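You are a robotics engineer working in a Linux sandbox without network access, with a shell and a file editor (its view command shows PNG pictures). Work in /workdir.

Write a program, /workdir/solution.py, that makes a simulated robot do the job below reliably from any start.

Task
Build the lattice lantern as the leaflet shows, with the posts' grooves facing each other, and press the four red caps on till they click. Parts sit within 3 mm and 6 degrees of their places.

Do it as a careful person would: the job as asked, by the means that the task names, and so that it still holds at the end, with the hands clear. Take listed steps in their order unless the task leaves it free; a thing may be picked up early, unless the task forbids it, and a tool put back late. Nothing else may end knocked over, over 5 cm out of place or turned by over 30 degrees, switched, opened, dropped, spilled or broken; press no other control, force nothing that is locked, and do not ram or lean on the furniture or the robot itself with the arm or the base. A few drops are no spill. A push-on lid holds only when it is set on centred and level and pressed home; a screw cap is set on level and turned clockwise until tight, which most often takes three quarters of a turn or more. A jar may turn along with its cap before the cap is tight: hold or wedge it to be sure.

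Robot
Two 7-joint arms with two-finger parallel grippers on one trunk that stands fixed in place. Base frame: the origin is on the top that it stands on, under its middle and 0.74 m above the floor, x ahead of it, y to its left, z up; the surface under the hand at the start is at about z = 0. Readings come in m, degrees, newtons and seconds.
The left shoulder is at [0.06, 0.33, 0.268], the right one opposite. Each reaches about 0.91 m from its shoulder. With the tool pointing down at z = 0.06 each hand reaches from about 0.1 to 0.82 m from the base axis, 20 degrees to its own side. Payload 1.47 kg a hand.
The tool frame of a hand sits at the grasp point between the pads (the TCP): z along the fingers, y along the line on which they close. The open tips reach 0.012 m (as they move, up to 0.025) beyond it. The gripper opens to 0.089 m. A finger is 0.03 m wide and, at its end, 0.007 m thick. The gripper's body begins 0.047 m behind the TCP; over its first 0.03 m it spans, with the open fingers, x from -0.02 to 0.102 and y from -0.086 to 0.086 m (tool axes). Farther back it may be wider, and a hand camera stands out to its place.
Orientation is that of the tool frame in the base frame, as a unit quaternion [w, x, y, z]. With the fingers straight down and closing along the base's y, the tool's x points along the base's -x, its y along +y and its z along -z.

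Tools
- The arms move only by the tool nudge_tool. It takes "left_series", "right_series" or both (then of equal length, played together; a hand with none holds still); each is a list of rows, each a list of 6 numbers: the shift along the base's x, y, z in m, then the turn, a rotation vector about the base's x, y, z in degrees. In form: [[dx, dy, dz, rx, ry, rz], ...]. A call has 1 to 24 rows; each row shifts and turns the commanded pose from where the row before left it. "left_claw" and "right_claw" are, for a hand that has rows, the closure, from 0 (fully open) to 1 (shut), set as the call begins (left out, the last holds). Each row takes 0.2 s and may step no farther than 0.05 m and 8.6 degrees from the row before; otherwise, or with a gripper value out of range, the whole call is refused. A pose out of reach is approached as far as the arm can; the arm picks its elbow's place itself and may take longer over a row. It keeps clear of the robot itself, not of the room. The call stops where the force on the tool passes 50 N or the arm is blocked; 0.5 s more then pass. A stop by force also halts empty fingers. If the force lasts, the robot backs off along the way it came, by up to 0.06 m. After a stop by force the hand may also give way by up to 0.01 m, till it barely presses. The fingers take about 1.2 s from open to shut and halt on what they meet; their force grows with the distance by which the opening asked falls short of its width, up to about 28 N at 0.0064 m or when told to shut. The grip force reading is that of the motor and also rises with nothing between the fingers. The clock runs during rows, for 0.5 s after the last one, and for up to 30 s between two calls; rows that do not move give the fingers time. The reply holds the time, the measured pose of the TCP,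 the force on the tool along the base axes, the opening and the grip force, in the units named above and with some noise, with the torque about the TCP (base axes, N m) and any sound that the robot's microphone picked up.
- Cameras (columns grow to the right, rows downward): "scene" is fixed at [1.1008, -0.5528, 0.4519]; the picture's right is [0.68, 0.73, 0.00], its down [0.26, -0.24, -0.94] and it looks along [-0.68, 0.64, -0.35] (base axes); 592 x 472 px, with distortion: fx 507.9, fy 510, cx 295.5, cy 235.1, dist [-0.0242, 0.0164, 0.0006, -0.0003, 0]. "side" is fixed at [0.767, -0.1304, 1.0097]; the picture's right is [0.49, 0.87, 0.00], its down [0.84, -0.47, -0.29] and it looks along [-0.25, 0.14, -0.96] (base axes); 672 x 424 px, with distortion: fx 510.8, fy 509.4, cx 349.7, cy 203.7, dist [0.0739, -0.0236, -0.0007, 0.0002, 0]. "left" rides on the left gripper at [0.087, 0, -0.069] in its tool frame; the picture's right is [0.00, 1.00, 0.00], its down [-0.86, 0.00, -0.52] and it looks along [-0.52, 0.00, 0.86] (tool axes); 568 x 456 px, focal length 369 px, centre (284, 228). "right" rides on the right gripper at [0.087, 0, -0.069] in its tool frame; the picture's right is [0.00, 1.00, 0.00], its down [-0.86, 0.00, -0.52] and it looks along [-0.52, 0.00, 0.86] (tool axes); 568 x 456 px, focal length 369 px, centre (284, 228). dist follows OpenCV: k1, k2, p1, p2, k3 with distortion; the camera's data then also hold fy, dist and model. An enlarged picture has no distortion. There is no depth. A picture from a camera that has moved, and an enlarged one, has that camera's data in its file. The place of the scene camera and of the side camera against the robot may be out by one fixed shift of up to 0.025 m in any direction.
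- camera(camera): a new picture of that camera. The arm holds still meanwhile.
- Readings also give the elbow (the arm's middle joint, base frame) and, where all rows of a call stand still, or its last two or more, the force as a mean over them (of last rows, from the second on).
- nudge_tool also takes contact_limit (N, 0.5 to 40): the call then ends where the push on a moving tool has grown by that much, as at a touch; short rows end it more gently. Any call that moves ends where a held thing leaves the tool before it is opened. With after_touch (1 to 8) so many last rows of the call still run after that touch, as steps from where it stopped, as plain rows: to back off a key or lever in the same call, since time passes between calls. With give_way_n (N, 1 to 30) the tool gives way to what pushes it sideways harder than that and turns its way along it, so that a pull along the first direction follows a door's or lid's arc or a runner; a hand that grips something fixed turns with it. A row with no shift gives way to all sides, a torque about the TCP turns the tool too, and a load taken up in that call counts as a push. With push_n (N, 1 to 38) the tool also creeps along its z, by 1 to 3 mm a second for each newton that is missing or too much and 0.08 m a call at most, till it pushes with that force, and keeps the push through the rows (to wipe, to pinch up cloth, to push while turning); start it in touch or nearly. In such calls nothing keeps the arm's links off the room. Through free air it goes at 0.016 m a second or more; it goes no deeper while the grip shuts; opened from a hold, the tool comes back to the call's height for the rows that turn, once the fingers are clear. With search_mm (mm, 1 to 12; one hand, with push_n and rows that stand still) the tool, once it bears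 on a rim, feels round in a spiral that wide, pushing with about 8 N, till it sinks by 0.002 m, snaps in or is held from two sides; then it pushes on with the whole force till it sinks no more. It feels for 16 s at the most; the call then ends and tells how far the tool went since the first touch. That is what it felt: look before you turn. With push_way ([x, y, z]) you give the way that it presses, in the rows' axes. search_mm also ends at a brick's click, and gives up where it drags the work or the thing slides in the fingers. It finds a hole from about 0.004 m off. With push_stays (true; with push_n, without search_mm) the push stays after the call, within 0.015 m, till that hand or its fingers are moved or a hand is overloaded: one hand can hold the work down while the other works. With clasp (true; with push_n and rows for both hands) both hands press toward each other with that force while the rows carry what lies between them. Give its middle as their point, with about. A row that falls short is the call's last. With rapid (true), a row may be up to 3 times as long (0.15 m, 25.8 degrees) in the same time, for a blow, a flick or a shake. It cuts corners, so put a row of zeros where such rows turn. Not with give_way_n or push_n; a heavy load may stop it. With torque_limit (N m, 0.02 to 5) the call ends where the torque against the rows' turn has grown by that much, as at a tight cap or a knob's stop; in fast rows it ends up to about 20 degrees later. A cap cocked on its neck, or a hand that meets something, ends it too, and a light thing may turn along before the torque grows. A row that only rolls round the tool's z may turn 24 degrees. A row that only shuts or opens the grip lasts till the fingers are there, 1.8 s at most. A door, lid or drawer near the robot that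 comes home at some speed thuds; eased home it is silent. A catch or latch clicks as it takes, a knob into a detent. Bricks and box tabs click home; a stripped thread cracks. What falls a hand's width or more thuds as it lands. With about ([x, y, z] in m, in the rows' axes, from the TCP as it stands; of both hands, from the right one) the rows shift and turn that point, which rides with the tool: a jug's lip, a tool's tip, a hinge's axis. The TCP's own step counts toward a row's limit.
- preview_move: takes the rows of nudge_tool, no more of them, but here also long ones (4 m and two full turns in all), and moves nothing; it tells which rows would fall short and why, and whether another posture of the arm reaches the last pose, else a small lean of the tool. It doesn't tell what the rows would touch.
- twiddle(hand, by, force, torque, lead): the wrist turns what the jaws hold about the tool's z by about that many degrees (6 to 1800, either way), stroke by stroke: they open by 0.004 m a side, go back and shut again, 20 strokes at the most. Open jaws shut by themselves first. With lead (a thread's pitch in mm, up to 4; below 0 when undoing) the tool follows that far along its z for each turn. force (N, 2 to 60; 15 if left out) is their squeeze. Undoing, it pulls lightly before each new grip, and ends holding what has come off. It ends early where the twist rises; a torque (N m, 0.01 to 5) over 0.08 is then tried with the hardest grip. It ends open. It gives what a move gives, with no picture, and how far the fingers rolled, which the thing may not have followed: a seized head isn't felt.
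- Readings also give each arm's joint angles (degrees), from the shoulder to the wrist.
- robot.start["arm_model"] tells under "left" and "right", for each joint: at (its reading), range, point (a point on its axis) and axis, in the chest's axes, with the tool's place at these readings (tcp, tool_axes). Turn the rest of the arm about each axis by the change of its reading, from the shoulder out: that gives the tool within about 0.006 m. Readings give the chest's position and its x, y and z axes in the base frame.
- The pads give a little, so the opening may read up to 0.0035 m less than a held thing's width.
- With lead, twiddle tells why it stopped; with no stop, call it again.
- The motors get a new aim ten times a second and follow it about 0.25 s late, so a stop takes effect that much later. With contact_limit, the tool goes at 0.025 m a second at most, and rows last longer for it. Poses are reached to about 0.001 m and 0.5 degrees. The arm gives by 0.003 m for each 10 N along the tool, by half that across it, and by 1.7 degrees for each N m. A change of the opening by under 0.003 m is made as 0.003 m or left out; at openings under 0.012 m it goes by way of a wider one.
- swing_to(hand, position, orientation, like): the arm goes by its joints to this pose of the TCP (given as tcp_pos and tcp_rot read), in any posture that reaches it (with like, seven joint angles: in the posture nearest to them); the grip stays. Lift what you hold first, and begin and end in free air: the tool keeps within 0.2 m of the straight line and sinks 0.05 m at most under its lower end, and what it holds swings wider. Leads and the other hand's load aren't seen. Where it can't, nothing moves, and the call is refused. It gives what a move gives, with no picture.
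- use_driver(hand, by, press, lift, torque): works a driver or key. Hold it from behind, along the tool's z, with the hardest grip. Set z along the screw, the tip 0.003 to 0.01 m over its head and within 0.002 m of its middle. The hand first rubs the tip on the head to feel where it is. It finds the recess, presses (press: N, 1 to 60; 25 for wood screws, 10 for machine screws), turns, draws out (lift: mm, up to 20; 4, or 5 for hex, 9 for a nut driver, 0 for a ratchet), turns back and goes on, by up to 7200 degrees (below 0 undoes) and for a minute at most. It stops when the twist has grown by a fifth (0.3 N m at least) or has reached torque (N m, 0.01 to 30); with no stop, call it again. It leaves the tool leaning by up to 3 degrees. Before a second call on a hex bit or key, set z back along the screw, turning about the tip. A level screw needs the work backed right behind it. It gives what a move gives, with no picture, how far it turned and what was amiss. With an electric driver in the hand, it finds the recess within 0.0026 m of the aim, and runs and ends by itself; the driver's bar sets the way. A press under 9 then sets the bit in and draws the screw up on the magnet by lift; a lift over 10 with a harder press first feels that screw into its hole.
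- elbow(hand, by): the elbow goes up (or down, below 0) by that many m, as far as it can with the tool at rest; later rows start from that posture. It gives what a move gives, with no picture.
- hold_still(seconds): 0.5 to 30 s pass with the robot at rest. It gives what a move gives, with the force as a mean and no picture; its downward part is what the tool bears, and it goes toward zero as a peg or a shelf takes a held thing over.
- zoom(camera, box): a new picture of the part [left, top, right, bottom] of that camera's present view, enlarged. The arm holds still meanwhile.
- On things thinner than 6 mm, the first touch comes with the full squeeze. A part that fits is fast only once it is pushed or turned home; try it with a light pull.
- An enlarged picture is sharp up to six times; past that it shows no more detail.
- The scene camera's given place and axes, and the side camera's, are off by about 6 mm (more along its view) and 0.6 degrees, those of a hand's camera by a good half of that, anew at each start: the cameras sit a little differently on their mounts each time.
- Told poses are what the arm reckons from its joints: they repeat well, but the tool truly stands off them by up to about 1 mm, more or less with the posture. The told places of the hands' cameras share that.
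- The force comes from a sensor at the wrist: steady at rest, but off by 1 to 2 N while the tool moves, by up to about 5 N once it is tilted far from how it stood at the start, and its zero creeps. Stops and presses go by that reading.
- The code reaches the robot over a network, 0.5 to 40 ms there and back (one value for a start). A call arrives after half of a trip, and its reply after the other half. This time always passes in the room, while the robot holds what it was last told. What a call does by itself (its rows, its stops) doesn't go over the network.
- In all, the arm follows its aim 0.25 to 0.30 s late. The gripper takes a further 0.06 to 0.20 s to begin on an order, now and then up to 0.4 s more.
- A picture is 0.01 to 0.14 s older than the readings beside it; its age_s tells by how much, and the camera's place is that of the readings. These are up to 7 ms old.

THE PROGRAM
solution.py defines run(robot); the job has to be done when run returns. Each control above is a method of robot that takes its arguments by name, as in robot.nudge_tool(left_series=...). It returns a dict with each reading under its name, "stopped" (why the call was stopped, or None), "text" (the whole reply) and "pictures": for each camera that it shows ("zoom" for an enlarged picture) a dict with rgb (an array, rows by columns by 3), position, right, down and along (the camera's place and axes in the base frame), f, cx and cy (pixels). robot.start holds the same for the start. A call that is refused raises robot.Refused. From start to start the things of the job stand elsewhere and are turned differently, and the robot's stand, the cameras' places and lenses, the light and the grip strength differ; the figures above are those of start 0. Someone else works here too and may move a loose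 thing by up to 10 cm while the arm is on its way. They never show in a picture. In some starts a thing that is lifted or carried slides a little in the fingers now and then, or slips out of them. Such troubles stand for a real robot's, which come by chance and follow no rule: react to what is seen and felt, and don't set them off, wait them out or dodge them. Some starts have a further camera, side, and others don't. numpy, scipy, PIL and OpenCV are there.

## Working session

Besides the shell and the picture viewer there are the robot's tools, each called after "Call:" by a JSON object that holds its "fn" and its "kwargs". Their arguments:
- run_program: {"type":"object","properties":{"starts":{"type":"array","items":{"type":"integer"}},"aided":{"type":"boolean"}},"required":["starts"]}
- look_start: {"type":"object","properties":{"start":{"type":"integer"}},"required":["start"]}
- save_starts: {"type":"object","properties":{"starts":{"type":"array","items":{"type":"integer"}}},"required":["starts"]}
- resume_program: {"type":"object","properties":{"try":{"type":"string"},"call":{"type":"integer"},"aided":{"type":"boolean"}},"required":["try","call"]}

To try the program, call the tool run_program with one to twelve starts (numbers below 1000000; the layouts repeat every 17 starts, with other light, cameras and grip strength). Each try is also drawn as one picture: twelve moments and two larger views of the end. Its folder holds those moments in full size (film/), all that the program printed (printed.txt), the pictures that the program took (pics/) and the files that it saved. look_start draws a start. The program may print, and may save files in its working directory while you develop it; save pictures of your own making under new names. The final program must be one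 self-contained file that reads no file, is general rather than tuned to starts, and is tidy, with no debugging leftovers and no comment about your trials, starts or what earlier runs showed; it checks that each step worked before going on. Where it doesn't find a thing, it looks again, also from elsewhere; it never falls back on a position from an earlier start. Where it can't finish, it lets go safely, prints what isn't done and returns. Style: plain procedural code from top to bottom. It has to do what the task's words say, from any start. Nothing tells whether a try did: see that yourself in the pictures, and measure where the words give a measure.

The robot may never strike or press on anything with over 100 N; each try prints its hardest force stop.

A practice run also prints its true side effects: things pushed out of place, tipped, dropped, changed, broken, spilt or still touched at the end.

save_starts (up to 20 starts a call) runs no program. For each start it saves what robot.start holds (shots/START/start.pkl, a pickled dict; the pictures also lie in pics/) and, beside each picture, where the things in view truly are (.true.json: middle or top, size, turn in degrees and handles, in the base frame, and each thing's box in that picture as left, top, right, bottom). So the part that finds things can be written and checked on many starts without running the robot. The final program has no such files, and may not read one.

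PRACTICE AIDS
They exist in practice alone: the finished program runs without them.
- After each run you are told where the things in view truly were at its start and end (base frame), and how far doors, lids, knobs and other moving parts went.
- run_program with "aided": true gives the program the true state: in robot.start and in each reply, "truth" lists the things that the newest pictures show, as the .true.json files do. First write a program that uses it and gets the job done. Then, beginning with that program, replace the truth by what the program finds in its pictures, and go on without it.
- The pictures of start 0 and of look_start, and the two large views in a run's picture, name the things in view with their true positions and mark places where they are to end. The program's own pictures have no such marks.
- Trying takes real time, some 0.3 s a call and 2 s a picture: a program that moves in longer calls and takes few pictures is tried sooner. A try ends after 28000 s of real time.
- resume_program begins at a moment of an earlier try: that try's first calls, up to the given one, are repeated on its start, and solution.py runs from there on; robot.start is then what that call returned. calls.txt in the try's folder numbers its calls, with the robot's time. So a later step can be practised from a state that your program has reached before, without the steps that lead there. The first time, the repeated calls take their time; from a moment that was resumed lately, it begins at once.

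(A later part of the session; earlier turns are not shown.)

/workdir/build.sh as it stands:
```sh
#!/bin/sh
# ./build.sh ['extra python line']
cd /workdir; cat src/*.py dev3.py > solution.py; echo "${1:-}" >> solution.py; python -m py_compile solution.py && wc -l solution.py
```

```bash
cd /workdir && cat src/65_measure.py src/70_steps.py
```

```text
# ---------------------------------------------------------------- measuring from close by

def look_twice(hand, points):
    """Two pictures, enlarged to these points, from a little to either side of where the hand is."""
    middle, views = tool(hand), []
    for side in (1, -1):
        poses = (middle @ shift(y=side * reach) for reach in (0.025, 0.012))
        glide(hand, next((pose for pose in poses if can_slide(hand, pose)), middle))
        views.append(snap(hand, points))
    return views


def around(kind, pose, margin):
    """The corners of a box round the part."""
    corners = SHAPES[kind]["corners"]
    return carry(pose, box_corners(np.array([[corners.min(axis=0) - margin, corners.max(axis=0) + margin]]))[0])


def like(kind, pose, old):
    """The pose, turned in one of the ways that leave the part as it is, so that it comes nearest to an old one."""
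    flips = [np.eye(4)] + [shift(z=2 * SHAPES[kind]["middle"][2]) @ turn("x", 180)] * (kind in ("rail", "panel"))
    yaws = range(0, 360, 1 if kind in ROUND else STEPS[kind]["same"])
    return max((pose @ flip @ turn("z", yaw) for flip in flips for yaw in yaws), key=lambda p: np.vdot(p[:3, :3], old[:3, :3]))


def apart(kind, a, b):
    """The distance between the middles of a part at two poses, and the angle between them."""
    middle = shift(*SHAPES[kind]["middle"])
    return gap(a @ middle, like(kind, b, a) @ middle)


def home_of(kind, seat, pose):
    """The pose, in the base's frame, in which a part that is turned about like this fills a seat."""
    return inv(loose("base")[0]["pose"]) @ like(kind, free_seats(kind)[seat][0], pose)


def measure_part(hand, part):
    """Measures the part in front of the hand."""
    kind, pose = part["kind"], part["pose"]
    views = look_twice(hand, around(kind, pose, 0.014))
    near = shift(*carry(pose, SHAPES[kind]["middle"])) @ turn("z", heading(ROOM["mat"]))
    poses = find(views, kind, 1, standing(part), near, (0.01, 0.01), [(pose, 0)], [(near, (0.02, 0.02, 0.008))])
    dbg("measured", kind, mmdeg(pose), "->", *map(mmdeg, poses), versus(kind, poses))  #DBG
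    if not poses:
        ROOM["doubted"].append((kind, pose))
        raise Lost(f"the {kind} is not where it was")
    part["pose"] = like(kind, poses[0], pose)


def inspect(part):
    """Measures a part from close by, from wherever a hand can see it."""
    part["inspected"] = True
    middle = carry(part["pose"], SHAPES[part["kind"]]["middle"])
    choices = [(hand, aimed(hand, middle, 0.2, yaw, pitch)) for hand in HANDS for yaw in range(0, 360, 45) for pitch in (0, 25)]
    map_room("left", part, parked=True)
    hand = go_to(choices, [2 * (not in_sight(hand, pose, middle)) for hand, pose in choices])
    if hand:
        measure_part(hand, part)


def snap_lantern(points):
    """The fixed camera's view of these points, placed by the lantern's edges. It comes in a list, which may be empty."""
    if not ROOM["scene"]["placed"]:
        return []
    view = snap_scene(points)
    held = [(arm["held"]["kind"], tool(hand) @ arm["hold"]) for hand, arm in ARMS.items() if arm["held"]]
    motion, support, _ = fit([view], [(part["kind"], part["pose"]) for part in built()], standing(*built()) + held,
                             (1.5, 1.5, 1.5, 0.01, 0.01, 0.01))
    dbg("  scene", mmdeg(motion), support)  #DBG
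    return [dict(view, pose=inv(motion) @ view["pose"]) if support > 0.4 else view]


def measure_hold(hand, below):
    """Measures how the part, held over a point, sits between the fingers. Returns whether it could be seen."""
    arm = ARMS[hand]
    kind = arm["held"]["kind"]
    box = around(kind, tool(hand) @ arm["hold"], 0.015)
    views = [dict(snap(hand, box), held=[]), *snap_lantern(np.r_[box, below + 0.05 * STAR])]
    pose, pads = views[0]["tool"] @ arm["hold"], views[0]["tool"] @ shift(z=0.012)
    down = pads[:3, 1] * pads[2, 1] - [0, 0, 1]
    slips = [*(0.6 * SAG * pads[:3, :3] @ [x, 0, z] for x, z in product((0, 1, -1), repeat=2)), SAG * down]
    narrow, wide = (1, 0.5, 2, 0.7, 2, 1.5), (5, 1, 5, 1.5, 8, 4)
    tries = [(pose, narrow, 0), (pose, LEANING, 0.2)] + [(shift(*slip) @ pose, wide, 0.12) for slip in slips]
    fits = scored_fits(views, kind, standing(), tries, pads)
    motion, support, _ = fit(views, [(kind, fits[0]["pose"])], standing(), narrow, pads)
    dbg("hold", kind, *[(mmdeg(inv(pads) @ f["pose"] @ inv(pose) @ pads), round(2 - float(f["cost"]), 2), round(float(f["support"]), 2)) for f in fits[:2]], mmdeg(inv(pads) @ motion @ pads), support, versus(kind, [pose, motion @ fits[0]["pose"]]))  #DBG
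    if support < 0.4:
        return False
    arm["hold"] = inv(views[0]["tool"]) @ motion @ fits[0]["pose"]
    distance, angle = apart(kind, pose, motion @ fits[0]["pose"])
    if distance > 0.006 or angle > 5:
        raise Setback(f"the {kind} has slid in the fingers")
    return True


def anchors(kind, goal):
    """The built parts that a seat is made of, each with the point where the new part first meets it."""
    corners, found = SHAPES[kind]["corners"], []
    for part in built():
        if part["kind"] == STEPS[kind]["host"]:
            middle = carry(inv(goal), part["pose"][:3, 3])[:2]
            nearest = np.clip(middle, corners.min(axis=0)[:2], corners.max(axis=0)[:2])
            mouth = corners[:, 2].min() + STEPS[kind]["depth"]
            found.append((norm(middle - nearest), part, carry(goal, [*nearest, mouth])))
    return [(part, point) for distance, part, point in found if distance < min(entry[0] for entry in found) + 0.02]


def sight_of(hand, pose, hosts):
    """How many points on the hosts' edges, near their anchors, the camera would see from this tool pose."""
    arm = ARMS[hand]
    view = mount_view(dict(arm["lens"], camera=hand, tool=pose, width=NOW[hand + "_width"]))
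    parts = [part for part, _ in hosts]
    others = standing(*parts) + [(arm["held"]["kind"], pose @ arm["hold"])]
    points = visible_edges(view, [(part["kind"], part["pose"]) for part in parts], others, 10000)[0]
    return sum(np.sqrt(np.sum(norm(points - anchor, axis=1) < 0.05)) for _, anchor in hosts)


def measure_lantern(views):
    """Moves all that is built to where the views show it. Returns whether they do."""
    parts, base = built(), loose("base")[0]["pose"]
    level = shift(z=MAT_TOP - base[2, 3])
    items, pivot = [(part["kind"], level @ part["pose"]) for part in parts], level @ base @ shift(z=0.026)
    fits = [fit(views, items, standing(*parts), (wide, wide, 1, 0.02, 0.02, 0.7 * wide), pivot) for wide in (1.5, 6)]
    motion, support, _ = fits[int(fits[1][1] > fits[0][1] + 0.1)]
    dbg("lantern", *[(mmdeg(inv(pivot) @ f[0] @ pivot), round(float(f[1]), 2)) for f in fits])  #DBG
    for part in parts if support > 0.35 else []:
        part["pose"] = motion @ level @ part["pose"]
    return support > 0.35


def measure_seat(hand, kind, goal):
    """Where a seat, thought to be at goal, truly is, from pictures taken with the part held over it."""
    base = loose("base")[0]
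    home, hosts = inv(base["pose"]) @ goal, anchors(kind, goal)
    poses = [tool(hand) @ shift(z=-back) for back in (0.05, 0.1)]
    poses = [tool(hand)] + [pose for pose in poses if can_slide(hand, pose, 0.01)]
    sights = np.array([sight_of(hand, pose, hosts) for pose in poses])
    glide(hand, poses[np.argmax(sights >= 0.8 * sights.max())])
    whole = STEPS[kind]["host"] in ("base", "frame")
    points = [around(part["kind"], part["pose"], 0) if whole else anchor + 0.03 * STAR for part, anchor in hosts]
    views = [snap(hand, np.concatenate(points)), *look_twice(hand, np.concatenate(points))]
    if not measure_lantern(views):
        measure_hold(hand, goal[:3, 3])
        raise Lost("the lantern is not where it was")
    goal = base["pose"] @ home
    planned, seen = [], []
    for part, anchor in anchors(kind, goal):
        motion = np.eye(4)
        if part is not base:
            change, support, _ = fit(views, [(part["kind"], part["pose"])], standing(part), (1, 1, 0.5, 0.3, 0.3, 2), shift(*anchor))
            part["pose"] = change @ part["pose"] if support > 0.4 else part["pose"]
            motion = like(part["kind"], part["pose"], base["pose"] @ part["home"]) @ inv(base["pose"] @ part["home"])
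            dbg("  host", part["kind"], mmdeg(shift(*-anchor) @ change @ shift(*anchor)), support, "total", mmdeg(shift(*-anchor) @ motion @ shift(*anchor)), versus(part["kind"], [part["pose"]]))  #DBG
        planned.extend(anchor + 0.003 * np.r_[np.eye(3)[:2], -np.eye(3)[:2]])
        seen.extend(carry(motion, planned[-4:]))
    before, after = np.mean(planned, axis=0), np.mean(seen, axis=0)
    spin = np.vdot((planned - before) @ [1, 1j, 0], (seen - after) @ [1, 1j, 0])
    dbg("seat", kind, "sights", sights, "moved", (after - before) * 1000, np.angle(spin, deg=True), "base", versus("base", [base["pose"]]))  #DBG
    return shift(*after) @ turn("z", np.angle(spin, deg=True)) @ shift(*-before) @ goal


def measure_fit(hand, part, home):
    """How far a part that the hand has just left is from its seat: sideways, upwards and by its turn."""
    kind, base = part["kind"], loose("base")[0]
    map_room(hand)
    if box_room(tool(hand), hand_boxes(FULL_OPENING)) > 0.005:
        open_to(hand, FULL_OPENING)
    views = look_twice(hand, around(kind, base["pose"] @ home, 0.015))
    measure_lantern(views)
    goal, spread = base["pose"] @ home, (1.5, 1.5, 2, 1.5, 1.5, 2)
    views += snap_lantern(around(kind, goal, 0.04))
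    fits = scored_fits(views, kind, standing(part), [(goal, spread, 0), (part["pose"], spread, 0.05), (goal, LEANING, 0.2)])
    part["pose"] = turn_post(views, fits[0]["pose"], standing(part)) if kind == "post" else fits[0]["pose"]
    off = carry(part["pose"], SHAPES[kind]["middle"]) - carry(goal, SHAPES[kind]["middle"])
    dbg("seated", kind, off * 1000, apart(kind, goal, part["pose"])[1], [(round(2 - float(f["cost"]), 2), round(float(f["support"]), 2), f["handicap"]) for f in fits], versus(kind, [part["pose"]]))  #DBG
    if fits[0]["support"] < 0.35:
        raise Lost(f"the {kind} is not seen in its seat")
    return norm(off[:2]), off[2], apart(kind, goal, part["pose"])[1]


# ---------------------------------------------------------------- taking and fitting a part

def push_on(hand):
    """The force on the tool at rest."""
    nudge(hand, [[0] * 6] * 2)
    return np.array(NOW[hand + "_contact_force"])


def advance(hand, pose, limit, speed=0.025):
    """Moves to a pose, but stops at a push of limit newtons. Returns how far short of the pose the tool ends."""
    start = tool(hand)
    slide(hand, pose, speed, contact_limit=limit)
    return (pose - tool(hand))[:3, 3] @ unit((pose - start)[:3, 3])


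def withdraw(hand, distance=BACK):
    """Draws the hand back along its fingers."""
    slide(hand, tool(hand) @ shift(z=-distance), 0.06)


def lift(hand, height):
    """Raises the hand by up to this much, as far as the arm reaches."""
    for rise in np.arange(height, 0.005, -0.02):
        joints, spare = solve_arm(hand, shift(z=rise) @ tool(hand), joints_now(hand))
        if spare[0] > -2 and arm_room(hand, joints)[0] > 0.005:
            return slide(hand, shift(z=rise) @ tool(hand), 0.06)


def fetch(way):
    """Takes a part in the way planned."""
    hand, part = way["hand"], way["part"]
    arm, kind, planned = ARMS[hand], part["kind"], part["pose"]
    dbg("FETCH", kind, hand, "seat", way["seat"], "cost", way["cost"], "hold", mmdeg(way["hold"]), "open", way["opening"])  #DBG
    take_turn(hand)
    open_to(hand, FULL_OPENING)
    with shunning(hand, planned @ way["grab"]):
        travel(hand, planned @ way["grab"] @ shift(z=-BACK), way["joints"])
        measure_part(hand, part)
    grab = part["pose"] @ way["grab"]
    map_room(hand, part)
    distance, angle = apart(kind, planned, part["pose"])
    if (distance > 0.012 or angle > 12 or box_room(grab, swept_hand(way["opening"])) < 0.001
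            or floor_room(grab, hand_boxes(way["width"])) < 0.0003):
        raise Setback(f"the {kind} lies otherwise than it seemed")
    glide(hand, grab @ shift(z=-BACK))
    open_to(hand, way["opening"])
    try:
        with shunning(hand, grab):
            close_in(hand, part, grab, way)
    except Setback:
        ROOM["fumbled"].append((kind, part["pose"]))
        open_to(hand, way["opening"])
        slide(hand, grab @ shift(z=-BACK), 0.06)
        raise
    arm.update(held=part, hold=way["hold"], width=way["width"], seat=way["seat"], tries=0)
    PARTS[:] = [known for known in PARTS if known is part or "seat" in known
                or overlap((known["kind"], known["pose"]), (kind, part["pose"])) < 0.2]
    lift(hand, next((rise for rise in np.arange(0.07, 0.2, 0.02) if hand_room(hand, shift(z=rise) @ grab) > 0.018), 0.2))


def close_in(hand, part, grab, way):
    """Brings the open fingers round a part, after a last look at it, and shuts them."""
    kind = part["kind"]
    glide(hand, grab @ shift(z=-0.045))
    view = snap(hand, around(kind, part["pose"], 0.006))
    motion, support, _ = fit([view], [(kind, part["pose"])], standing(part), (1.5, 1.5, 0.5, 0.5, 0.5, 2))
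    dbg("last look", apart(kind, part["pose"], motion @ part["pose"])[0] * 1000, support)  #DBG
    if support < 0.3 or apart(kind, part["pose"], motion @ part["pose"])[0] > 0.003:
        raise Setback(f"the {kind} has moved")
    if advance(hand, grab @ shift(z=-0.004), 5) > 0.002 or advance(hand, grab, 5, 0.008) > 0.002:
        raise Setback(f"the fingers met something beside the {kind}")
    nudge(hand, [[0] * 6], **{hand + "_claw": 1.0})
    dbg("gripped", NOW[hand + "_width"], "off", step_to(hand, grab) * [1e3, 1e3, 1e3, 1, 1, 1], NOW[hand + "_contact_force"])  #DBG
    if not -0.0035 < NOW[hand + "_width"] - way["width"] < 0.0035 + way["jam"]:
        raise Setback(f"the fingers did not close on the {kind} as they should")


def drag(part, way):
    """Draws a part along under the tips of the shut fingers."""
    hand, touch, (corner, end) = way["hand"], way["touch"], way["path"]
    dbg("DRAG", hand, mmdeg(touch), corner * 1000, end * 1000, way["cost"])  #DBG
    ARMS[hand]["shunned"].append(touch)
    take_turn(hand)
    open_to(hand, 0)
    travel(hand, touch @ shift(z=-BACK), way["joints"])
    if advance(hand, touch @ shift(z=-0.008), 4) > 0.002 or advance(hand, touch @ shift(z=0.006), 2, 0.004) < 0.0015:
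        withdraw(hand)
        raise Lost(f"the {part['kind']} is not felt where it was seen")
    dbg("touched", step_to(hand, touch) * 1000)  #DBG
    for leg in (corner, end - corner):
        count = int(np.ceil(norm(leg) / 0.006))
        if count:
            nudge(hand, [[0] * 6] + [[*leg / count, 0, 0, 0]] * count, push_n=6, push_way=[0, 0, -1])
            dbg("leg", step_to(hand, touch) * 1000, NOW[hand + "_contact_force"])  #DBG
    withdraw(hand)
    part["pose"] = shift(*end) @ part["pose"]
    inspect(part)


def let_go(hand):
    """Opens the fingers as far as there is room for and draws them back."""
    arm = ARMS[hand]
    arm["held"]["pose"] = tool(hand) @ arm["hold"]
    widths = [min(arm["width"] + play, FULL_OPENING) for play in (0.024, 0.014, RELEASE)]
    open_to(hand, next((width for width in widths if box_room(tool(hand), swept_hand(width)) > 0.002), widths[-1]))
    arm["held"] = None
    withdraw(hand)


def feel_in(hand, kind, goal):
    """Lowers the held part into its seat's mouth, trying a little to each side where it lands on the rim."""
    arm, depth = ARMS[hand], STEPS[kind]["depth"]
    for x, y in TRIALS[(arm["tries"] - 1) % len(TRIALS)]:
        aim = shift(*goal[:3, :3] @ [x, y, 0] * STEPS[kind]["play"]) @ goal @ inv(arm["hold"])
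        for above in (0.008, 0.004, 0.002):
            if advance(hand, shift(z=depth + above) @ aim, 4, 0.025 if above > 0.005 else 0.01) > 0.0025:
                raise Setback(f"the {kind} met something above its seat")
        free = push_on(hand)
        off = step_to(hand, shift(z=depth + 0.002) @ aim) * [1e3, 1e3, 1e3, 1, 1, 1]  #DBG
        short = advance(hand, shift(z=depth - 0.006) @ aim, 3, 0.003)
        dbg("feel", (x, y), "off", off, "sunk", 6 - short * 1000, "force", push_on(hand) - free, (np.array(NOW[hand + "_moment"]) * 100))  #DBG
        if short < 0.003:
            return aim, free
        slide(hand, shift(z=0.006) @ tool(hand), 0.03)
    raise Setback(f"the {kind} did not go in")


def push_home(hand, kind, aim, free, rise):
    """Lowers a part that has entered its seat until it is home, or as far as the fingers may go."""
    end = shift(z=rise if rise else -0.0015) @ aim
    while tool(hand)[2, 3] > end[2, 3] + 0.007:
        if advance(hand, shift(z=max(tool(hand)[2, 3] - end[2, 3] - 0.03, 0.004)) @ end, 8) > 0.0015:
            break
    for limit in (5, 15, 30):
        short = advance(hand, end, limit, 0.005)
        push = push_on(hand)[2] - free[2]
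        dbg("push", limit, "short", short * 1000, "force", np.array(NOW[hand + "_contact_force"]) - free)  #DBG
        if short < 0.0026:
            break
    nudge(hand, [[0, 0, max(push, 0) / STIFFNESS, 0, 0, 0]])


def press(part, home):
    """Presses a part down from above with shut fingers. Returns the hand, and how far above its seat the part ends."""
    kind, goal = part["kind"], loose("base")[0]["pose"] @ home
    top = [0, dict(cup=0.0226, frame=0.055).get(kind, 0), SHAPES[kind]["corners"][:, 2].max()]
    poses = np.array([shift(*carry(part["pose"], top)) @ pointing(heading(goal) + yaw) @ shift(z=-finger_tip(0))
                      for yaw in range(0, 360, 30)])
    ways = []
    for hand in HANDS:
        map_room(hand, part, parked=True)
        costs, (_, drawn, _) = access(hand, poses, shift(z=0.02))
        ways += [dict(hand=hand, pose=pose, joints=joints, cost=cost + np.abs(joints - joints_now(hand)).max() / 200)
                 for pose, joints, cost in zip(poses, drawn, costs) if box_room(pose, swept_hand(0)) > 0.003]
    way = min(ways, key=cost_of, default=dict(cost=np.inf))
    if way["cost"] == np.inf:
        raise Setback(f"the {kind} cannot be pressed")
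    hand, pose = way["hand"], way["pose"]
    take_turn(hand)
    open_to(hand, 0)
    with shunning(hand, pose):
        travel(hand, pose @ shift(z=-BACK), way["joints"])
    for back in (0.025, 0.008):
        advance(hand, pose @ shift(z=-back), 5)
    free = push_on(hand)[2]
    for force in (18, 29, 38) if kind == "cap" else (18,):
        advance(hand, pose @ shift(z=0.03), max(force + free - push_on(hand)[2], 2), 0.004)
        dbg("stage", force, NOW[hand + "_contact_force"], NOW["clicks"])  #DBG
        if NOW["clicks"]:
            break
    proud = tool(hand)[2, 3] - finger_tip(0) - carry(goal, top)[2]
    dbg("pressed", kind, hand, "by", (pose[2, 3] - tool(hand)[2, 3]) * 1000, "proud", proud * 1000, push_on(hand), NOW["clicks"])  #DBG
    slide(hand, pose @ shift(z=-BACK), 0.06)
    return hand, proud


def settle(hand, part, seat, home):
    """Checks a part in its seat, and presses it home if it is not. A cap is home once it has clicked."""
    kind = part["kind"]
    aside, proud, angle = measure_fit(hand, part, home)
    for _ in range(3):
        if aside > 0.005 or angle > 12 or (NOW["clicks"] if kind == "cap" else proud < 0.002):
            break
        hand, proud = press(part, home)
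        if not NOW["clicks"]:
            aside, _, angle = measure_fit(hand, part, home)
    if kind == "cap" and NOW["clicks"]:
        part["pose"] = loose("base")[0]["pose"] @ home
    elif aside > 0.003 or proud > 0.002 or angle > 5:
        part["misfit"] = True
        raise Setback(f"the {kind} does not sit right")
    elif kind == "cap":
        print("A cap was pressed down fully, but no click was heard.")
    part.update(seat=seat, home=home)


def deliver(hand):
    """Builds the held part in, or lays it down where it can be taken better."""
    arm = ARMS[hand]
    part, kind = arm["held"], arm["held"]["kind"]
    take_turn(hand)
    ways = seating(hand, kind, arm["hold"], arm["width"]) if arm["seat"] is not None and arm["tries"] < 5 else {}
    if not ways:
        return lay_down(hand)
    seat = arm["seat"] if arm["seat"] in ways else min(ways, key=lambda number: ways[number]["cost"])
    way, hover = ways[seat], shift(z=STEPS[kind]["depth"] + HOVER)
    home = home_of(kind, seat, way["goal"])
    arm["tries"] += 1
    dbg("DELIVER", kind, "seat", seat, "rise", way["rise"], "q", way["joints"].round())  #DBG
    with shunning(hand, way["goal"] @ inv(arm["hold"])):
        travel(hand, hover @ way["goal"] @ inv(arm["hold"]), way["joints"])
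        goal = measure_seat(hand, kind, way["goal"])
        glide(hand, hover @ goal @ inv(arm["hold"]))
        if not measure_hold(hand, goal[:3, 3] + [0, 0, STEPS[kind]["depth"]]):
            arm["tries"] += 1
            raise Setback(f"the {kind} is not seen in the hand")
    NOW["clicks"] = 0
    try:
        push_home(hand, kind, *feel_in(hand, kind, goal), way["rise"])
    except Setback:
        lift(hand, HOVER)
        raise
    let_go(hand)
    settle(hand, part, seat, home)


def lay_down(hand):
    """Lays the held part on a free spot of the mat."""
    arm, way = ARMS[hand], stopover(hand)
    part = arm["held"]
    dbg("LAY DOWN", mmdeg(way["goal"]), way["rise"])  #DBG
    map_room(hand)
    with shunning(hand, way["goal"] @ inv(arm["hold"])):
        travel(hand, shift(z=0.025 + HOVER) @ way["goal"] @ inv(arm["hold"]), way["joints"])
    measure_hold(hand, way["goal"][:3, 3])
    pose = shift(z=way["rise"]) @ way["goal"] @ inv(arm["hold"])
    advance(hand, shift(z=0.005) @ pose, 5)
    advance(hand, pose, 3, 0.005)
    ROOM["fumbled"].append((part["kind"], part["pose"]))
    arm["shunned"].append(part["pose"] @ inv(arm["hold"]))
    let_go(hand)
    part["pose"] = way["goal"]
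```

```bash
cd /workdir && cat src/80_run.py; cat story.sh; cat /tmp/d.sh; cat /tmp/ed.py; ls runs | tail -20
```

```text
# ---------------------------------------------------------------- the job

def holder():
    """The hand that holds a part, or None. A part that has left the fingers is looked for."""
    for hand, arm in ARMS.items():
        if arm["held"]:
            push_on(hand)
            if NOW[hand + "_width"] > max(arm["width"] / 3, 0.003):
                return hand
            part, arm["held"] = arm["held"], None
            PARTS[:] = [known for known in PARTS if known is not part]
            raise Lost(f"the {part['kind']} has left the fingers")
    return None


def to_do():
    """The kinds of parts that are still to be built in, in the leaflet's order."""
    return [kind for kind in STEPS if sum(part["kind"] == kind for part in built()) < COUNTS[kind]]


def knocked_out(views, part):
    """Whether the views show a part, which merely stood in its seat, somewhere else."""
    kind, pose = part["kind"], part["pose"]
    near = shift(*carry(pose, SHAPES[kind]["middle"]))
    poses = find(views, kind, 1, standing(part), near, (0.2, 0.2), [(pose, -0.2)], [(near, (0.08, 0.08, 0.02))])
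    return any(apart(kind, pose, found)[0] > 0.006 for found in poses)


def look_again(variant):
    """Surveys the work area anew, and finds the lantern and the loose parts in it."""
    views = survey(variant)
    if not measure_lantern(views):
        base = loose("base")[0]["pose"]
        for found in find(views, "base", 1, standing(*built()), ROOM["mat"], MAT_HALF):
            for part in built():
                part["pose"] = like("frame", found, base) @ inv(base) @ part["pose"]
    inside = [part for kind in ("cup", "candle") for part in built() if part["kind"] == kind]
    if all(part["kind"] != "panel" for part in built()):
        for part in dropwhile(lambda part: not knocked_out(views, part), inside):
            dbg("KNOCKED OUT", part["kind"])  #DBG
            del part["seat"]
    kind = to_do()[0]
    NOW.setdefault("dbg surveys", {})[NOW["calls"]] = (kind, [_slim(v) for v in views], _copy.deepcopy(PARTS))  #DBG
    for name in [kind, *(name for name in STEPS if name != kind)]:
        take_stock(views, [name], kind)


def work_on(kind):
    """Does the next thing that brings a part of this kind nearer to its seat."""
    hand = holder()
    if hand:
        return deliver(hand)
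    if not loose(kind):
        raise Lost(f"no {kind} is seen")
    for part, (seat, goals) in product(loose(kind), free_seats(kind).items()):
        distance, angle = apart(kind, goals[0], part["pose"])
        if distance < 0.006 and angle < 10 and "misfit" not in part:
            home = home_of(kind, seat, part["pose"])
            part.update(pose=like(kind, part["pose"], goals[0]), misfit=True)
            NOW["clicks"] = 0
            return settle(press(part, home)[0], part, seat, home)
    way, stuck = choose(kind)
    for part in loose(kind):
        on_table = carry(part["pose"], SHAPES[kind]["corners"])[:, 2].min() < MAT_TOP / 2
        if "inspected" not in part and (on_table or any(part is one for one in stuck)):
            return inspect(part)
    for part in stuck:
        plan = dragging(part)
        if plan:
            return drag(part, plan)
    if way is None:
        raise Lost(f"no {kind} can be gripped where it lies")
    fetch(way)


def build():
    """Fits the parts in their order, until all are in or the attempts for one kind are used up."""
    attempts = {kind: 20 + 8 * COUNTS[kind] for kind in STEPS}
    lost, surveys = False, 0
    while to_do() and attempts[to_do()[0]]:
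        attempts[to_do()[0]] -= 1
        try:
            if lost:
                look_again(surveys)
                lost, surveys = False, surveys + 1
            work_on(to_do()[0])
        except Setback as setback:
            print(f"Trying again: {setback}.")
            dbg("SETBACK", setback)  #DBG
            lost = isinstance(setback, Lost)


def stand_clear():
    """Lays down what a hand still holds, and parks both arms."""
    for _ in range(4):
        with suppress(Setback):
            hand = holder()
            if hand:
                take_turn(hand)
                lay_down(hand)
    for hand in HANDS * 2:
        with suppress(Setback):
            park(hand)


def run(robot):
    try:
        get_ready(robot)
        build()
    except Setback as setback:
        print(f"Giving up: {setback}.")
    stand_clear()
    print(f"Not done: {', '.join(to_do())}." if to_do() else "The lantern is built.")


#!/bin/sh
# short story of each try of a batch
for d in /workdir/runs/$1*; do echo "== ${d##*/}"; grep 'TEST\|SETBACK\|LAY DOWN\|DRAG\|seated\|KNOCKED\|STOPPED\|NEAR\|pressed' $d/dbg.txt | grep -v 'test drop' | sed -e 's/ [0-9]*s\]/]/' -e 's/ seated \([a-z]*\).*/ +\1/' -e 's/SETBACK //' -e 's/the [a-z]* has left the fingers/left/' -e 's/ pressed \([a-z]*\).*/ p/' -e 's/\.[0-9]*\([ |)]\)/\1/g' | cut -c1-${2:-70} | tr '\n' ' '; echo; done
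#!/bin/sh
# d.sh run from to [kind]
awk -v a=$2 -v b=$3 '{n=substr($1,2)+0; if(n>=a&&n<=b) print}' /workdir/runs/$1/dbg.txt | grep -v "checkpoint\|grooves\|  scene\|  host" | awk -v k=${4:-panel} '!(($3=="stock"||$3=="scores")&&$4!=k)' | sed 's/ [0-9]*s\]/]/' | cut -c1-${5:-210}
def sub(f,a,b,n=1):
    s=open('/workdir/src/'+f).read(); assert s.count(a)>=1,(f,a); assert n==0 or s.count(a)==n,(f,a,s.count(a)); open('/workdir/src/'+f,'w').write(s.replace(a,b))
import re
def setfn(f,name,new):
    """replace (or delete) a top-level function"""
    s=open('/workdir/src/'+f).read()
    m=re.search(r'^def %s\(.*?(?=^\S|\Z)'%name,s,re.S|re.M) if False else None
    lines=s.split('\n'); i=[k for k,l in enumerate(lines) if l.startswith('def %s('%name)]; assert len(i)==1,(f,name,i); i=i[0]; j=i+1
    while j<len(lines) and (lines[j]=='' or lines[j][0]==' '): j+=1
    out=lines[:i]+(new.strip('\n').split('\n')+['',''] if new.strip() else [])+lines[j:]
    open('/workdir/src/'+f,'w').write('\n'.join(out).rstrip('\n')+'\n\n\n')
021_start43
021_start45
021_start46
021_start48
021_start50
021_start57
021_start59
021_start64
022_start51
022_start53
022_start56
022_start62
023_start51
023_start58
023_start62
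023_start66
024_start68
024_start70
024_start72
024_start81
```

```bash
cd /workdir && cat > final.sh <<'EOF'
#!/bin/sh
cd /workdir; cat src/*.py | grep -v '#DBG' | python -c "import sys; sys.stdout.write(sys.stdin.read().rstrip('\n')+'\n')" > solution.py; python -m py_compile solution.py && wc -l solution.py; grep -n 'dbg\|DBG\|mmdeg' solution.py; python -m pyflakes solution.py 2>/dev/null; awk 'length>130' solution.py | wc -l
EOF
chmod +x final.sh && ./final.sh && rm -rf /tmp/src_025 && cp -r src /tmp/src_025
```

```text
2137 solution.py
6
```

Call:
{"fn": "run_program", "kwargs": {"starts": [103,108]}}

```text
start 103: the program ran to its end; ended at 1641 s after 1271 calls; force stops 0; side effects: none; picture: runs/025_start103/film.png
truly, at the start (base frame, m): oak lantern base middle [0.425, 0.02, 0.029], turned 90.0 degrees; red candle cup middle [0.623, -0.314, 0.024], turned -145.0 degrees; battery candle middle [0.579, 0.143, 0.037], turned -99.0 degrees; grooved walnut post middle [0.546, -0.305, 0.096], turned 90.0 degrees; lattice panel middle [0.492, 0.325, 0.064], turned 90.0 degrees; maple rail middle [0.32, 0.162, 0.022], turned -137.0 degrees; grooved walnut post middle [0.492, -0.305, 0.096], turned 90.0 degrees; lattice panel middle [0.444, 0.325, 0.064], turned 90.0 degrees; maple rail middle [0.404, 0.21, 0.022], turned -105.0 degrees; grooved walnut post middle [0.438, -0.305, 0.096], turned 90.0 degrees; lattice panel middle [0.396, 0.325, 0.064], turned 90.0 degrees; maple rail middle [0.444, 0.185, 0.022], turned 90.0 degrees; grooved walnut post middle [0.384, -0.305, 0.096], turned 90.0 degrees; lattice panel middle [0.348, 0.325, 0.064], turned 90.0 degrees; maple rail middle [0.492, 0.185, 0.022], turned 90.0 degrees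; oak top frame middle [0.41, -0.163, 0.017], turned 90.0 degrees
truly, at the end (base frame, m): oak lantern base middle [0.426, 0.021, 0.029], turned 90.0 degrees; red candle cup middle [0.426, 0.021, 0.05], turned -87.0 degrees; battery candle middle [0.425, 0.02, 0.076], turned -40.0 degrees; grooved walnut post middle [0.48, -0.034, 0.098], turned 90.0 degrees; lattice panel middle [0.372, 0.02, 0.086], turned -90.0 degrees; maple rail middle [0.426, -0.034, 0.145], turned 0.0 degrees; grooved walnut post middle [0.372, -0.033, 0.098], turned 0.0 degrees; lattice panel middle [0.48, 0.02, 0.086], turned -90.0 degrees; maple rail middle [0.372, 0.021, 0.145], turned -90.0 degrees; grooved walnut post middle [0.48, 0.074, 0.098], turned 180.0 degrees; lattice panel middle [0.426, -0.034, 0.086], turned 180.0 degrees; maple rail middle [0.48, 0.02, 0.145], turned -90.0 degrees; grooved walnut post middle [0.372, 0.075, 0.098], turned -90.0 degrees; lattice panel middle [0.427, 0.075, 0.086], turned 180.0 degrees; maple rail middle [0.426, 0.075, 0.145], turned 0.0 degrees; oak top frame middle [0.426, 0.02, 0.161], turned 0.0 degrees
Trying again: the post lies otherwise than it seemed.
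Trying again: the frame has moved.
Trying again: the frame lies otherwise than it seemed.
The lantern is built.

start 108: the program ran to its end; ended at 1712 s after 1279 calls; force stops 0; side effects: none; picture: runs/025_start108/film.png
truly, at the start (base frame, m): oak lantern base middle [0.425, 0.02, 0.029], turned 90.0 degrees; red candle cup middle [0.544, -0.125, 0.024], turned -23.0 degrees; battery candle middle [0.628, -0.115, 0.037], turned -88.0 degrees; grooved walnut post middle [0.546, -0.305, 0.096], turned 90.0 degrees; lattice panel middle [0.492, 0.325, 0.064], turned 90.0 degrees; maple rail middle [0.348, 0.185, 0.022], turned 90.0 degrees; grooved walnut post middle [0.492, -0.305, 0.096], turned 90.0 degrees; lattice panel middle [0.444, 0.325, 0.064], turned 90.0 degrees; maple rail middle [0.259, 0.322, 0.016], turned 165.0 degrees; grooved walnut post middle [0.438, -0.305, 0.096], turned 90.0 degrees; lattice panel middle [0.396, 0.325, 0.064], turned 90.0 degrees; maple rail middle [0.444, 0.185, 0.022], turned 90.0 degrees; grooved walnut post middle [0.384, -0.305, 0.096], turned 90.0 degrees; lattice panel middle [0.348, 0.325, 0.064], turned 90.0 degrees; maple rail middle [0.492, 0.185, 0.022], turned 90.0 degrees; oak top frame middle [0.41, -0.163, 0.017], turned 90.0 degrees
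truly, at the end (base frame, m): oak lantern base middle [0.426, 0.021, 0.029], turned 90.0 degrees; red candle cup middle [0.426, 0.022, 0.05], turned 128.0 degrees; battery candle middle [0.427, 0.022, 0.076], turned 92.0 degrees; grooved walnut post middle [0.48, 0.075, 0.098], turned 180.0 degrees; lattice panel middle [0.426, -0.033, 0.086], turned -1.0 degrees; maple rail middle [0.427, 0.076, 0.145], turned 179.0 degrees; grooved walnut post middle [0.479, -0.033, 0.098], turned 90.0 degrees; lattice panel middle [0.372, 0.021, 0.086], turned -90.0 degrees; maple rail middle [0.372, 0.021, 0.145], turned -90.0 degrees; grooved walnut post middle [0.371, -0.032, 0.098], turned -1.0 degrees; lattice panel middle [0.427, 0.076, 0.086], turned 180.0 degrees; maple rail middle [0.425, -0.033, 0.145], turned 179.0 degrees; grooved walnut post middle [0.372, 0.076, 0.098], turned -90.0 degrees; lattice panel middle [0.48, 0.02, 0.086], turned -91.0 degrees; maple rail middle [0.48, 0.02, 0.145], turned 90.0 degrees; oak top frame middle [0.426, 0.021, 0.161], turned 180.0 degrees
Trying again: the frame has left the fingers.
The lantern is built.
```

View /workdir/runs/025_start108/film.png

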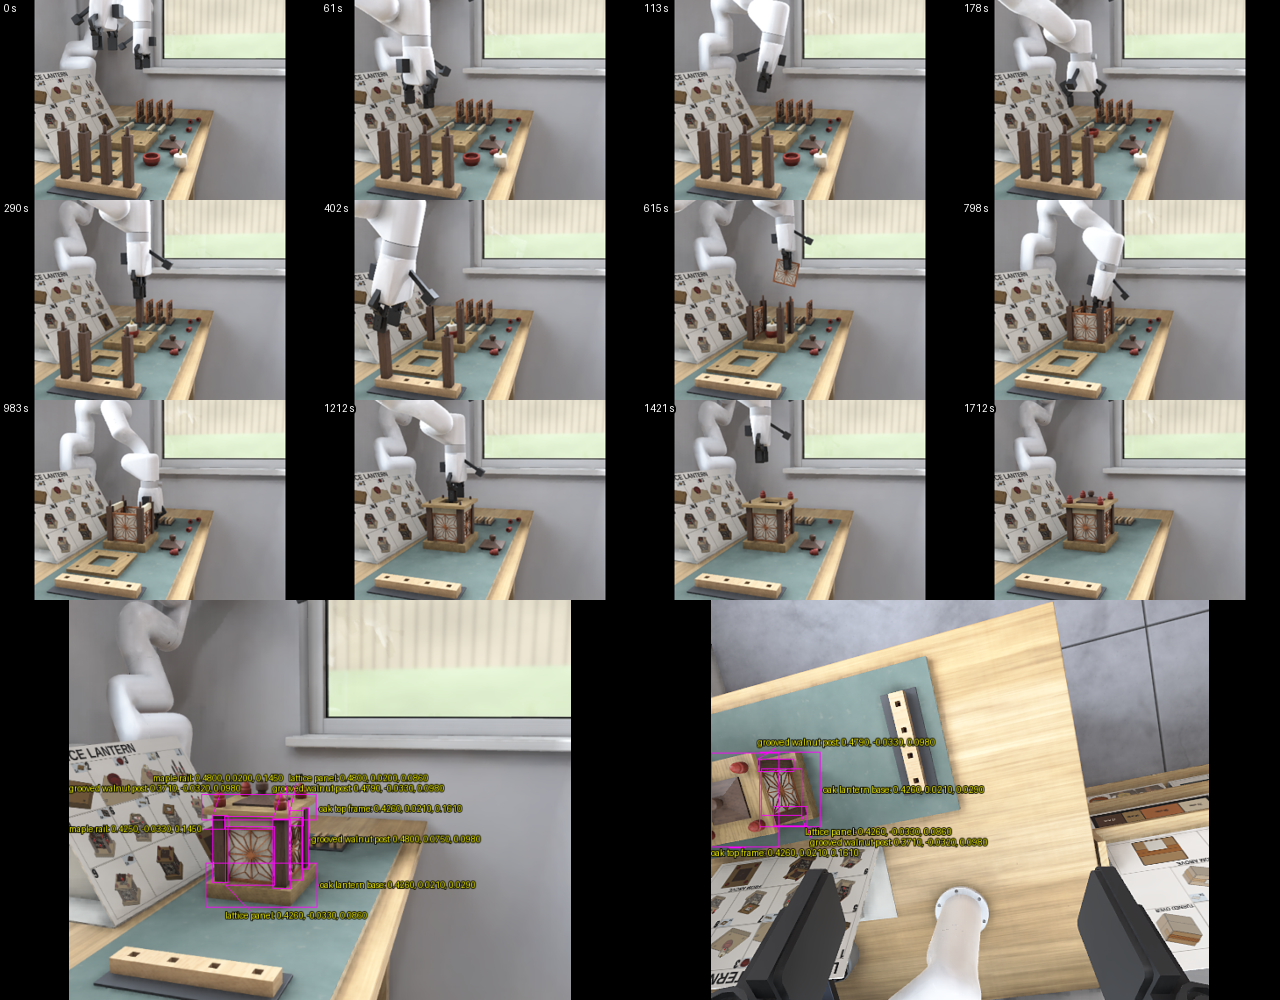

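```bash
cd /workdir && ./build.sh 'MAXSET=10; DROPS=dict(panel=1,rail=2,frame=1,cap=2,roof=1); AGAIN={}; SEED=1'
```

```text
2296 solution.py
```

Call:
{"fn": "run_program", "kwargs": {"starts": [68,70,72,81]}}

```text
start 68: the program ran to its end; ended at 3306 s after 2326 calls; force stops 0; side effects: none; picture: runs/026_start68/film.png
truly, at the start (base frame, m): oak lantern base middle [0.425, 0.02, 0.029], turned 90.0 degrees; red candle cup middle [0.608, -0.182, 0.024], turned 73.0 degrees; battery candle middle [0.624, 0.195, 0.037], turned 99.0 degrees; grooved walnut post middle [0.546, -0.305, 0.096], turned 90.0 degrees; lattice panel middle [0.492, 0.325, 0.064], turned 90.0 degrees; maple rail middle [0.271, 0.29, 0.017], turned -146.0 degrees; grooved walnut post middle [0.492, -0.305, 0.096], turned 90.0 degrees; lattice panel middle [0.444, 0.325, 0.064], turned 90.0 degrees; maple rail middle [0.411, 0.187, 0.022], turned 81.0 degrees; grooved walnut post middle [0.438, -0.305, 0.096], turned 90.0 degrees; lattice panel middle [0.396, 0.325, 0.064], turned 90.0 degrees; maple rail middle [0.555, -0.106, 0.022], turned 178.0 degrees; grooved walnut post middle [0.384, -0.305, 0.096], turned 90.0 degrees; lattice panel middle [0.348, 0.325, 0.064], turned 90.0 degrees; maple rail middle [0.538, 0.191, 0.022], turned 92.0 degrees; oak top frame middle [0.41, -0.163, 0.017], turned 90.0 degrees
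truly, at the end (base frame, m): oak lantern base middle [0.426, 0.021, 0.029], turned 90.0 degrees; red candle cup middle [0.426, 0.021, 0.05], turned -18.0 degrees; battery candle middle [0.426, 0.021, 0.076], turned -22.0 degrees; grooved walnut post middle [0.372, 0.074, 0.098], turned -90.0 degrees; lattice panel middle [0.427, -0.034, 0.086], turned -70.0 degrees; maple rail middle [0.427, -0.034, 0.145], turned -180.0 degrees; grooved walnut post middle [0.48, -0.033, 0.098], turned 90.0 degrees; lattice panel middle [0.481, 0.02, 0.086], turned 90.0 degrees; maple rail middle [0.427, 0.074, 0.145], turned 0.0 degrees; grooved walnut post middle [0.372, -0.034, 0.098], turned 0.0 degrees; lattice panel middle [0.427, 0.074, 0.086], turned 0.0 degrees; maple rail middle [0.481, 0.02, 0.145], turned -90.0 degrees; grooved walnut post middle [0.48, 0.075, 0.098], turned -180.0 degrees; lattice panel middle [0.372, 0.02, 0.086], turned -90.0 degrees; maple rail middle [0.372, 0.02, 0.145], turned -90.0 degrees; oak top frame middle [0.426, 0.02, 0.161], turned -90.0 degrees
The lantern is built.
real 5585 cpu 2309 calls 2326 sim 3305.7

start 70: the program ran to its end; ended at 2707 s after 1737 calls; force stops 0; side effects: none; picture: runs/026_start70/film.png
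truly, at the start (base frame, m): oak lantern base middle [0.425, 0.02, 0.029], turned 90.0 degrees; red candle cup middle [0.622, -0.301, 0.024], turned -87.0 degrees; battery candle middle [0.617, 0.13, 0.037], turned -128.0 degrees; grooved walnut post middle [0.546, -0.305, 0.096], turned 90.0 degrees; lattice panel middle [0.492, 0.325, 0.064], turned 90.0 degrees; maple rail middle [0.379, 0.202, 0.022], turned -62.0 degrees; grooved walnut post middle [0.492, -0.305, 0.096], turned 90.0 degrees; lattice panel middle [0.444, 0.325, 0.064], turned 90.0 degrees; maple rail middle [0.304, 0.2, 0.022], turned 105.0 degrees; grooved walnut post middle [0.438, -0.305, 0.096], turned 90.0 degrees; lattice panel middle [0.396, 0.325, 0.064], turned 90.0 degrees; maple rail middle [0.452, 0.21, 0.022], turned -79.0 degrees; grooved walnut post middle [0.384, -0.305, 0.096], turned 90.0 degrees; lattice panel middle [0.348, 0.325, 0.064], turned 90.0 degrees; maple rail middle [0.519, 0.176, 0.022], turned -79.0 degrees; oak top frame middle [0.41, -0.163, 0.017], turned 90.0 degrees
truly, at the end (base frame, m): oak lantern base middle [0.425, 0.038, 0.029], turned 92.0 degrees; red candle cup middle [0.425, 0.038, 0.05], turned -55.0 degrees; battery candle middle [0.425, 0.039, 0.076], turned 147.0 degrees; grooved walnut post middle [0.481, -0.015, 0.098], turned 92.0 degrees; lattice panel middle [0.479, 0.04, 0.086], turned 92.0 degrees; maple rail middle [0.427, -0.016, 0.145], turned 2.0 degrees; grooved walnut post middle [0.37, 0.09, 0.098], turned -89.0 degrees; lattice panel middle [0.371, 0.036, 0.086], turned -89.0 degrees; maple rail middle [0.371, 0.036, 0.145], turned -88.0 degrees; grooved walnut post middle [0.373, -0.018, 0.098], turned 2.0 degrees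; lattice panel middle [0.427, -0.016, 0.086], turned -178.0 degrees; maple rail middle [0.581, 0.081, 0.019], turned -135.0 degrees; grooved walnut post middle [0.478, 0.093, 0.098], turned -178.0 degrees; lattice panel middle [0.424, 0.092, 0.086], turned -178.0 degrees; maple rail middle [0.424, 0.092, 0.145], turned -178.0 degrees; oak top frame middle [0.41, -0.163, 0.017], turned 90.0 degrees
Not done: rail, frame, cap, roof.
real 3399 cpu 692 calls 1737 sim 2706.6

start 72: the program ran to its end; ended at 3722 s after 2507 calls; force stops 1, the hardest at 50 N; side effects: none; picture: runs/026_start72/film.png
truly, at the start (base frame, m): oak lantern base middle [0.422, 0.015, 0.029], turned 90.0 degrees; red candle cup middle [0.598, -0.202, 0.024], turned -113.0 degrees; battery candle middle [0.61, -0.28, 0.037], turned 30.0 degrees; grooved walnut post middle [0.543, -0.31, 0.096], turned 90.0 degrees; lattice panel middle [0.49, 0.32, 0.064], turned 90.0 degrees; maple rail middle [0.337, 0.213, 0.022], turned 53.0 degrees; grooved walnut post middle [0.489, -0.31, 0.096], turned 90.0 degrees; lattice panel middle [0.442, 0.32, 0.064], turned 90.0 degrees; maple rail middle [0.394, 0.18, 0.022], turned 90.0 degrees; grooved walnut post middle [0.435, -0.31, 0.096], turned 90.0 degrees; lattice panel middle [0.394, 0.32, 0.064], turned 90.0 degrees; maple rail middle [0.442, 0.18, 0.022], turned 90.0 degrees; grooved walnut post middle [0.381, -0.31, 0.096], turned 90.0 degrees; lattice panel middle [0.346, 0.32, 0.064], turned 90.0 degrees; maple rail middle [0.641, 0.219, 0.007], turned -89.0 degrees; oak top frame middle [0.407, -0.168, 0.017], turned 90.0 degrees
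truly, at the end (base frame, m): oak lantern base middle [0.423, 0.015, 0.029], turned 90.0 degrees; red candle cup middle [0.423, 0.016, 0.05], turned -173.0 degrees; battery candle middle [0.423, 0.015, 0.076], turned 31.0 degrees; grooved walnut post middle [0.37, 0.069, 0.098], turned -90.0 degrees; lattice panel middle [0.369, 0.016, 0.086], turned -90.0 degrees; maple rail middle [0.478, 0.015, 0.145], turned 90.0 degrees; grooved walnut post middle [0.369, -0.039, 0.098], turned -1.0 degrees; lattice panel middle [0.424, 0.069, 0.086], turned 82.0 degrees; maple rail middle [0.424, -0.039, 0.145], turned 0.0 degrees; grooved walnut post middle [0.478, 0.069, 0.098], turned 180.0 degrees; lattice panel middle [0.424, -0.039, 0.086], turned 0.0 degrees; maple rail middle [0.369, 0.016, 0.145], turned -90.0 degrees; grooved walnut post middle [0.477, -0.039, 0.098], turned 90.0 degrees; lattice panel middle [0.478, 0.016, 0.086], turned -90.0 degrees; maple rail middle [0.424, 0.069, 0.145], turned -180.0 degrees; oak top frame middle [0.423, 0.015, 0.161], turned 0.0 degrees
The lantern is built.
real 4924 cpu 1110 calls 2505 sim 3721.7

start 81: the program ran to its end; ended at 1385 s after 998 calls; force stops 0; side effects: lantern panel2 is still touched; picture: runs/026_start81/film.png
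truly, at the start (base frame, m): oak lantern base middle [0.456, 0.067, 0.029], turned 45.0 degrees; red candle cup middle [0.443, -0.214, 0.024], turned 142.0 degrees; battery candle middle [0.509, -0.134, 0.037], turned -78.0 degrees; grooved walnut post middle [0.312, -0.248, 0.096], turned 45.0 degrees; lattice panel middle [0.719, 0.235, 0.064], turned 45.0 degrees; maple rail middle [0.549, 0.404, 0.01], turned 88.0 degrees; grooved walnut post middle [0.274, -0.21, 0.096], turned 45.0 degrees; lattice panel middle [0.685, 0.269, 0.064], turned 45.0 degrees; maple rail middle [0.552, 0.204, 0.022], turned 45.0 degrees; grooved walnut post middle [0.235, -0.172, 0.096], turned 45.0 degrees; lattice panel middle [0.651, 0.303, 0.064], turned 45.0 degrees; maple rail middle [0.586, 0.17, 0.022], turned 45.0 degrees; grooved walnut post middle [0.197, -0.134, 0.096], turned 45.0 degrees; lattice panel middle [0.617, 0.337, 0.064], turned 45.0 degrees; maple rail middle [0.615, 0.11, 0.022], turned 84.0 degrees; oak top frame middle [0.316, -0.052, 0.017], turned 45.0 degrees
truly, at the end (base frame, m): oak lantern base middle [0.456, 0.067, 0.029], turned 45.0 degrees; red candle cup middle [0.456, 0.067, 0.05], turned -156.0 degrees; battery candle middle [0.457, 0.066, 0.076], turned -168.0 degrees; grooved walnut post middle [0.455, -0.01, 0.098], turned 45.0 degrees; lattice panel middle [0.493, 0.028, 0.086], turned 45.0 degrees; maple rail middle [0.549, 0.404, 0.01], turned 88.0 degrees; grooved walnut post middle [0.455, 0.143, 0.098], turned -135.0 degrees; lattice panel middle [0.493, 0.103, 0.265], turned 27.0 degrees; maple rail middle [0.546, 0.2, 0.022], turned 39.0 degrees; grooved walnut post middle [0.379, 0.067, 0.098], turned -45.0 degrees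; lattice panel middle [0.416, 0.028, 0.086], turned -45.0 degrees; maple rail middle [0.586, 0.17, 0.022], turned 45.0 degrees; grooved walnut post middle [0.532, 0.066, 0.098], turned 135.0 degrees; lattice panel middle [0.417, 0.104, 0.086], turned -135.0 degrees; maple rail middle [0.615, 0.11, 0.022], turned 84.0 degrees; oak top frame middle [0.316, -0.052, 0.017], turned 45.0 degrees
test ends
real 2098 cpu 636 calls 998 sim 1385.0
```

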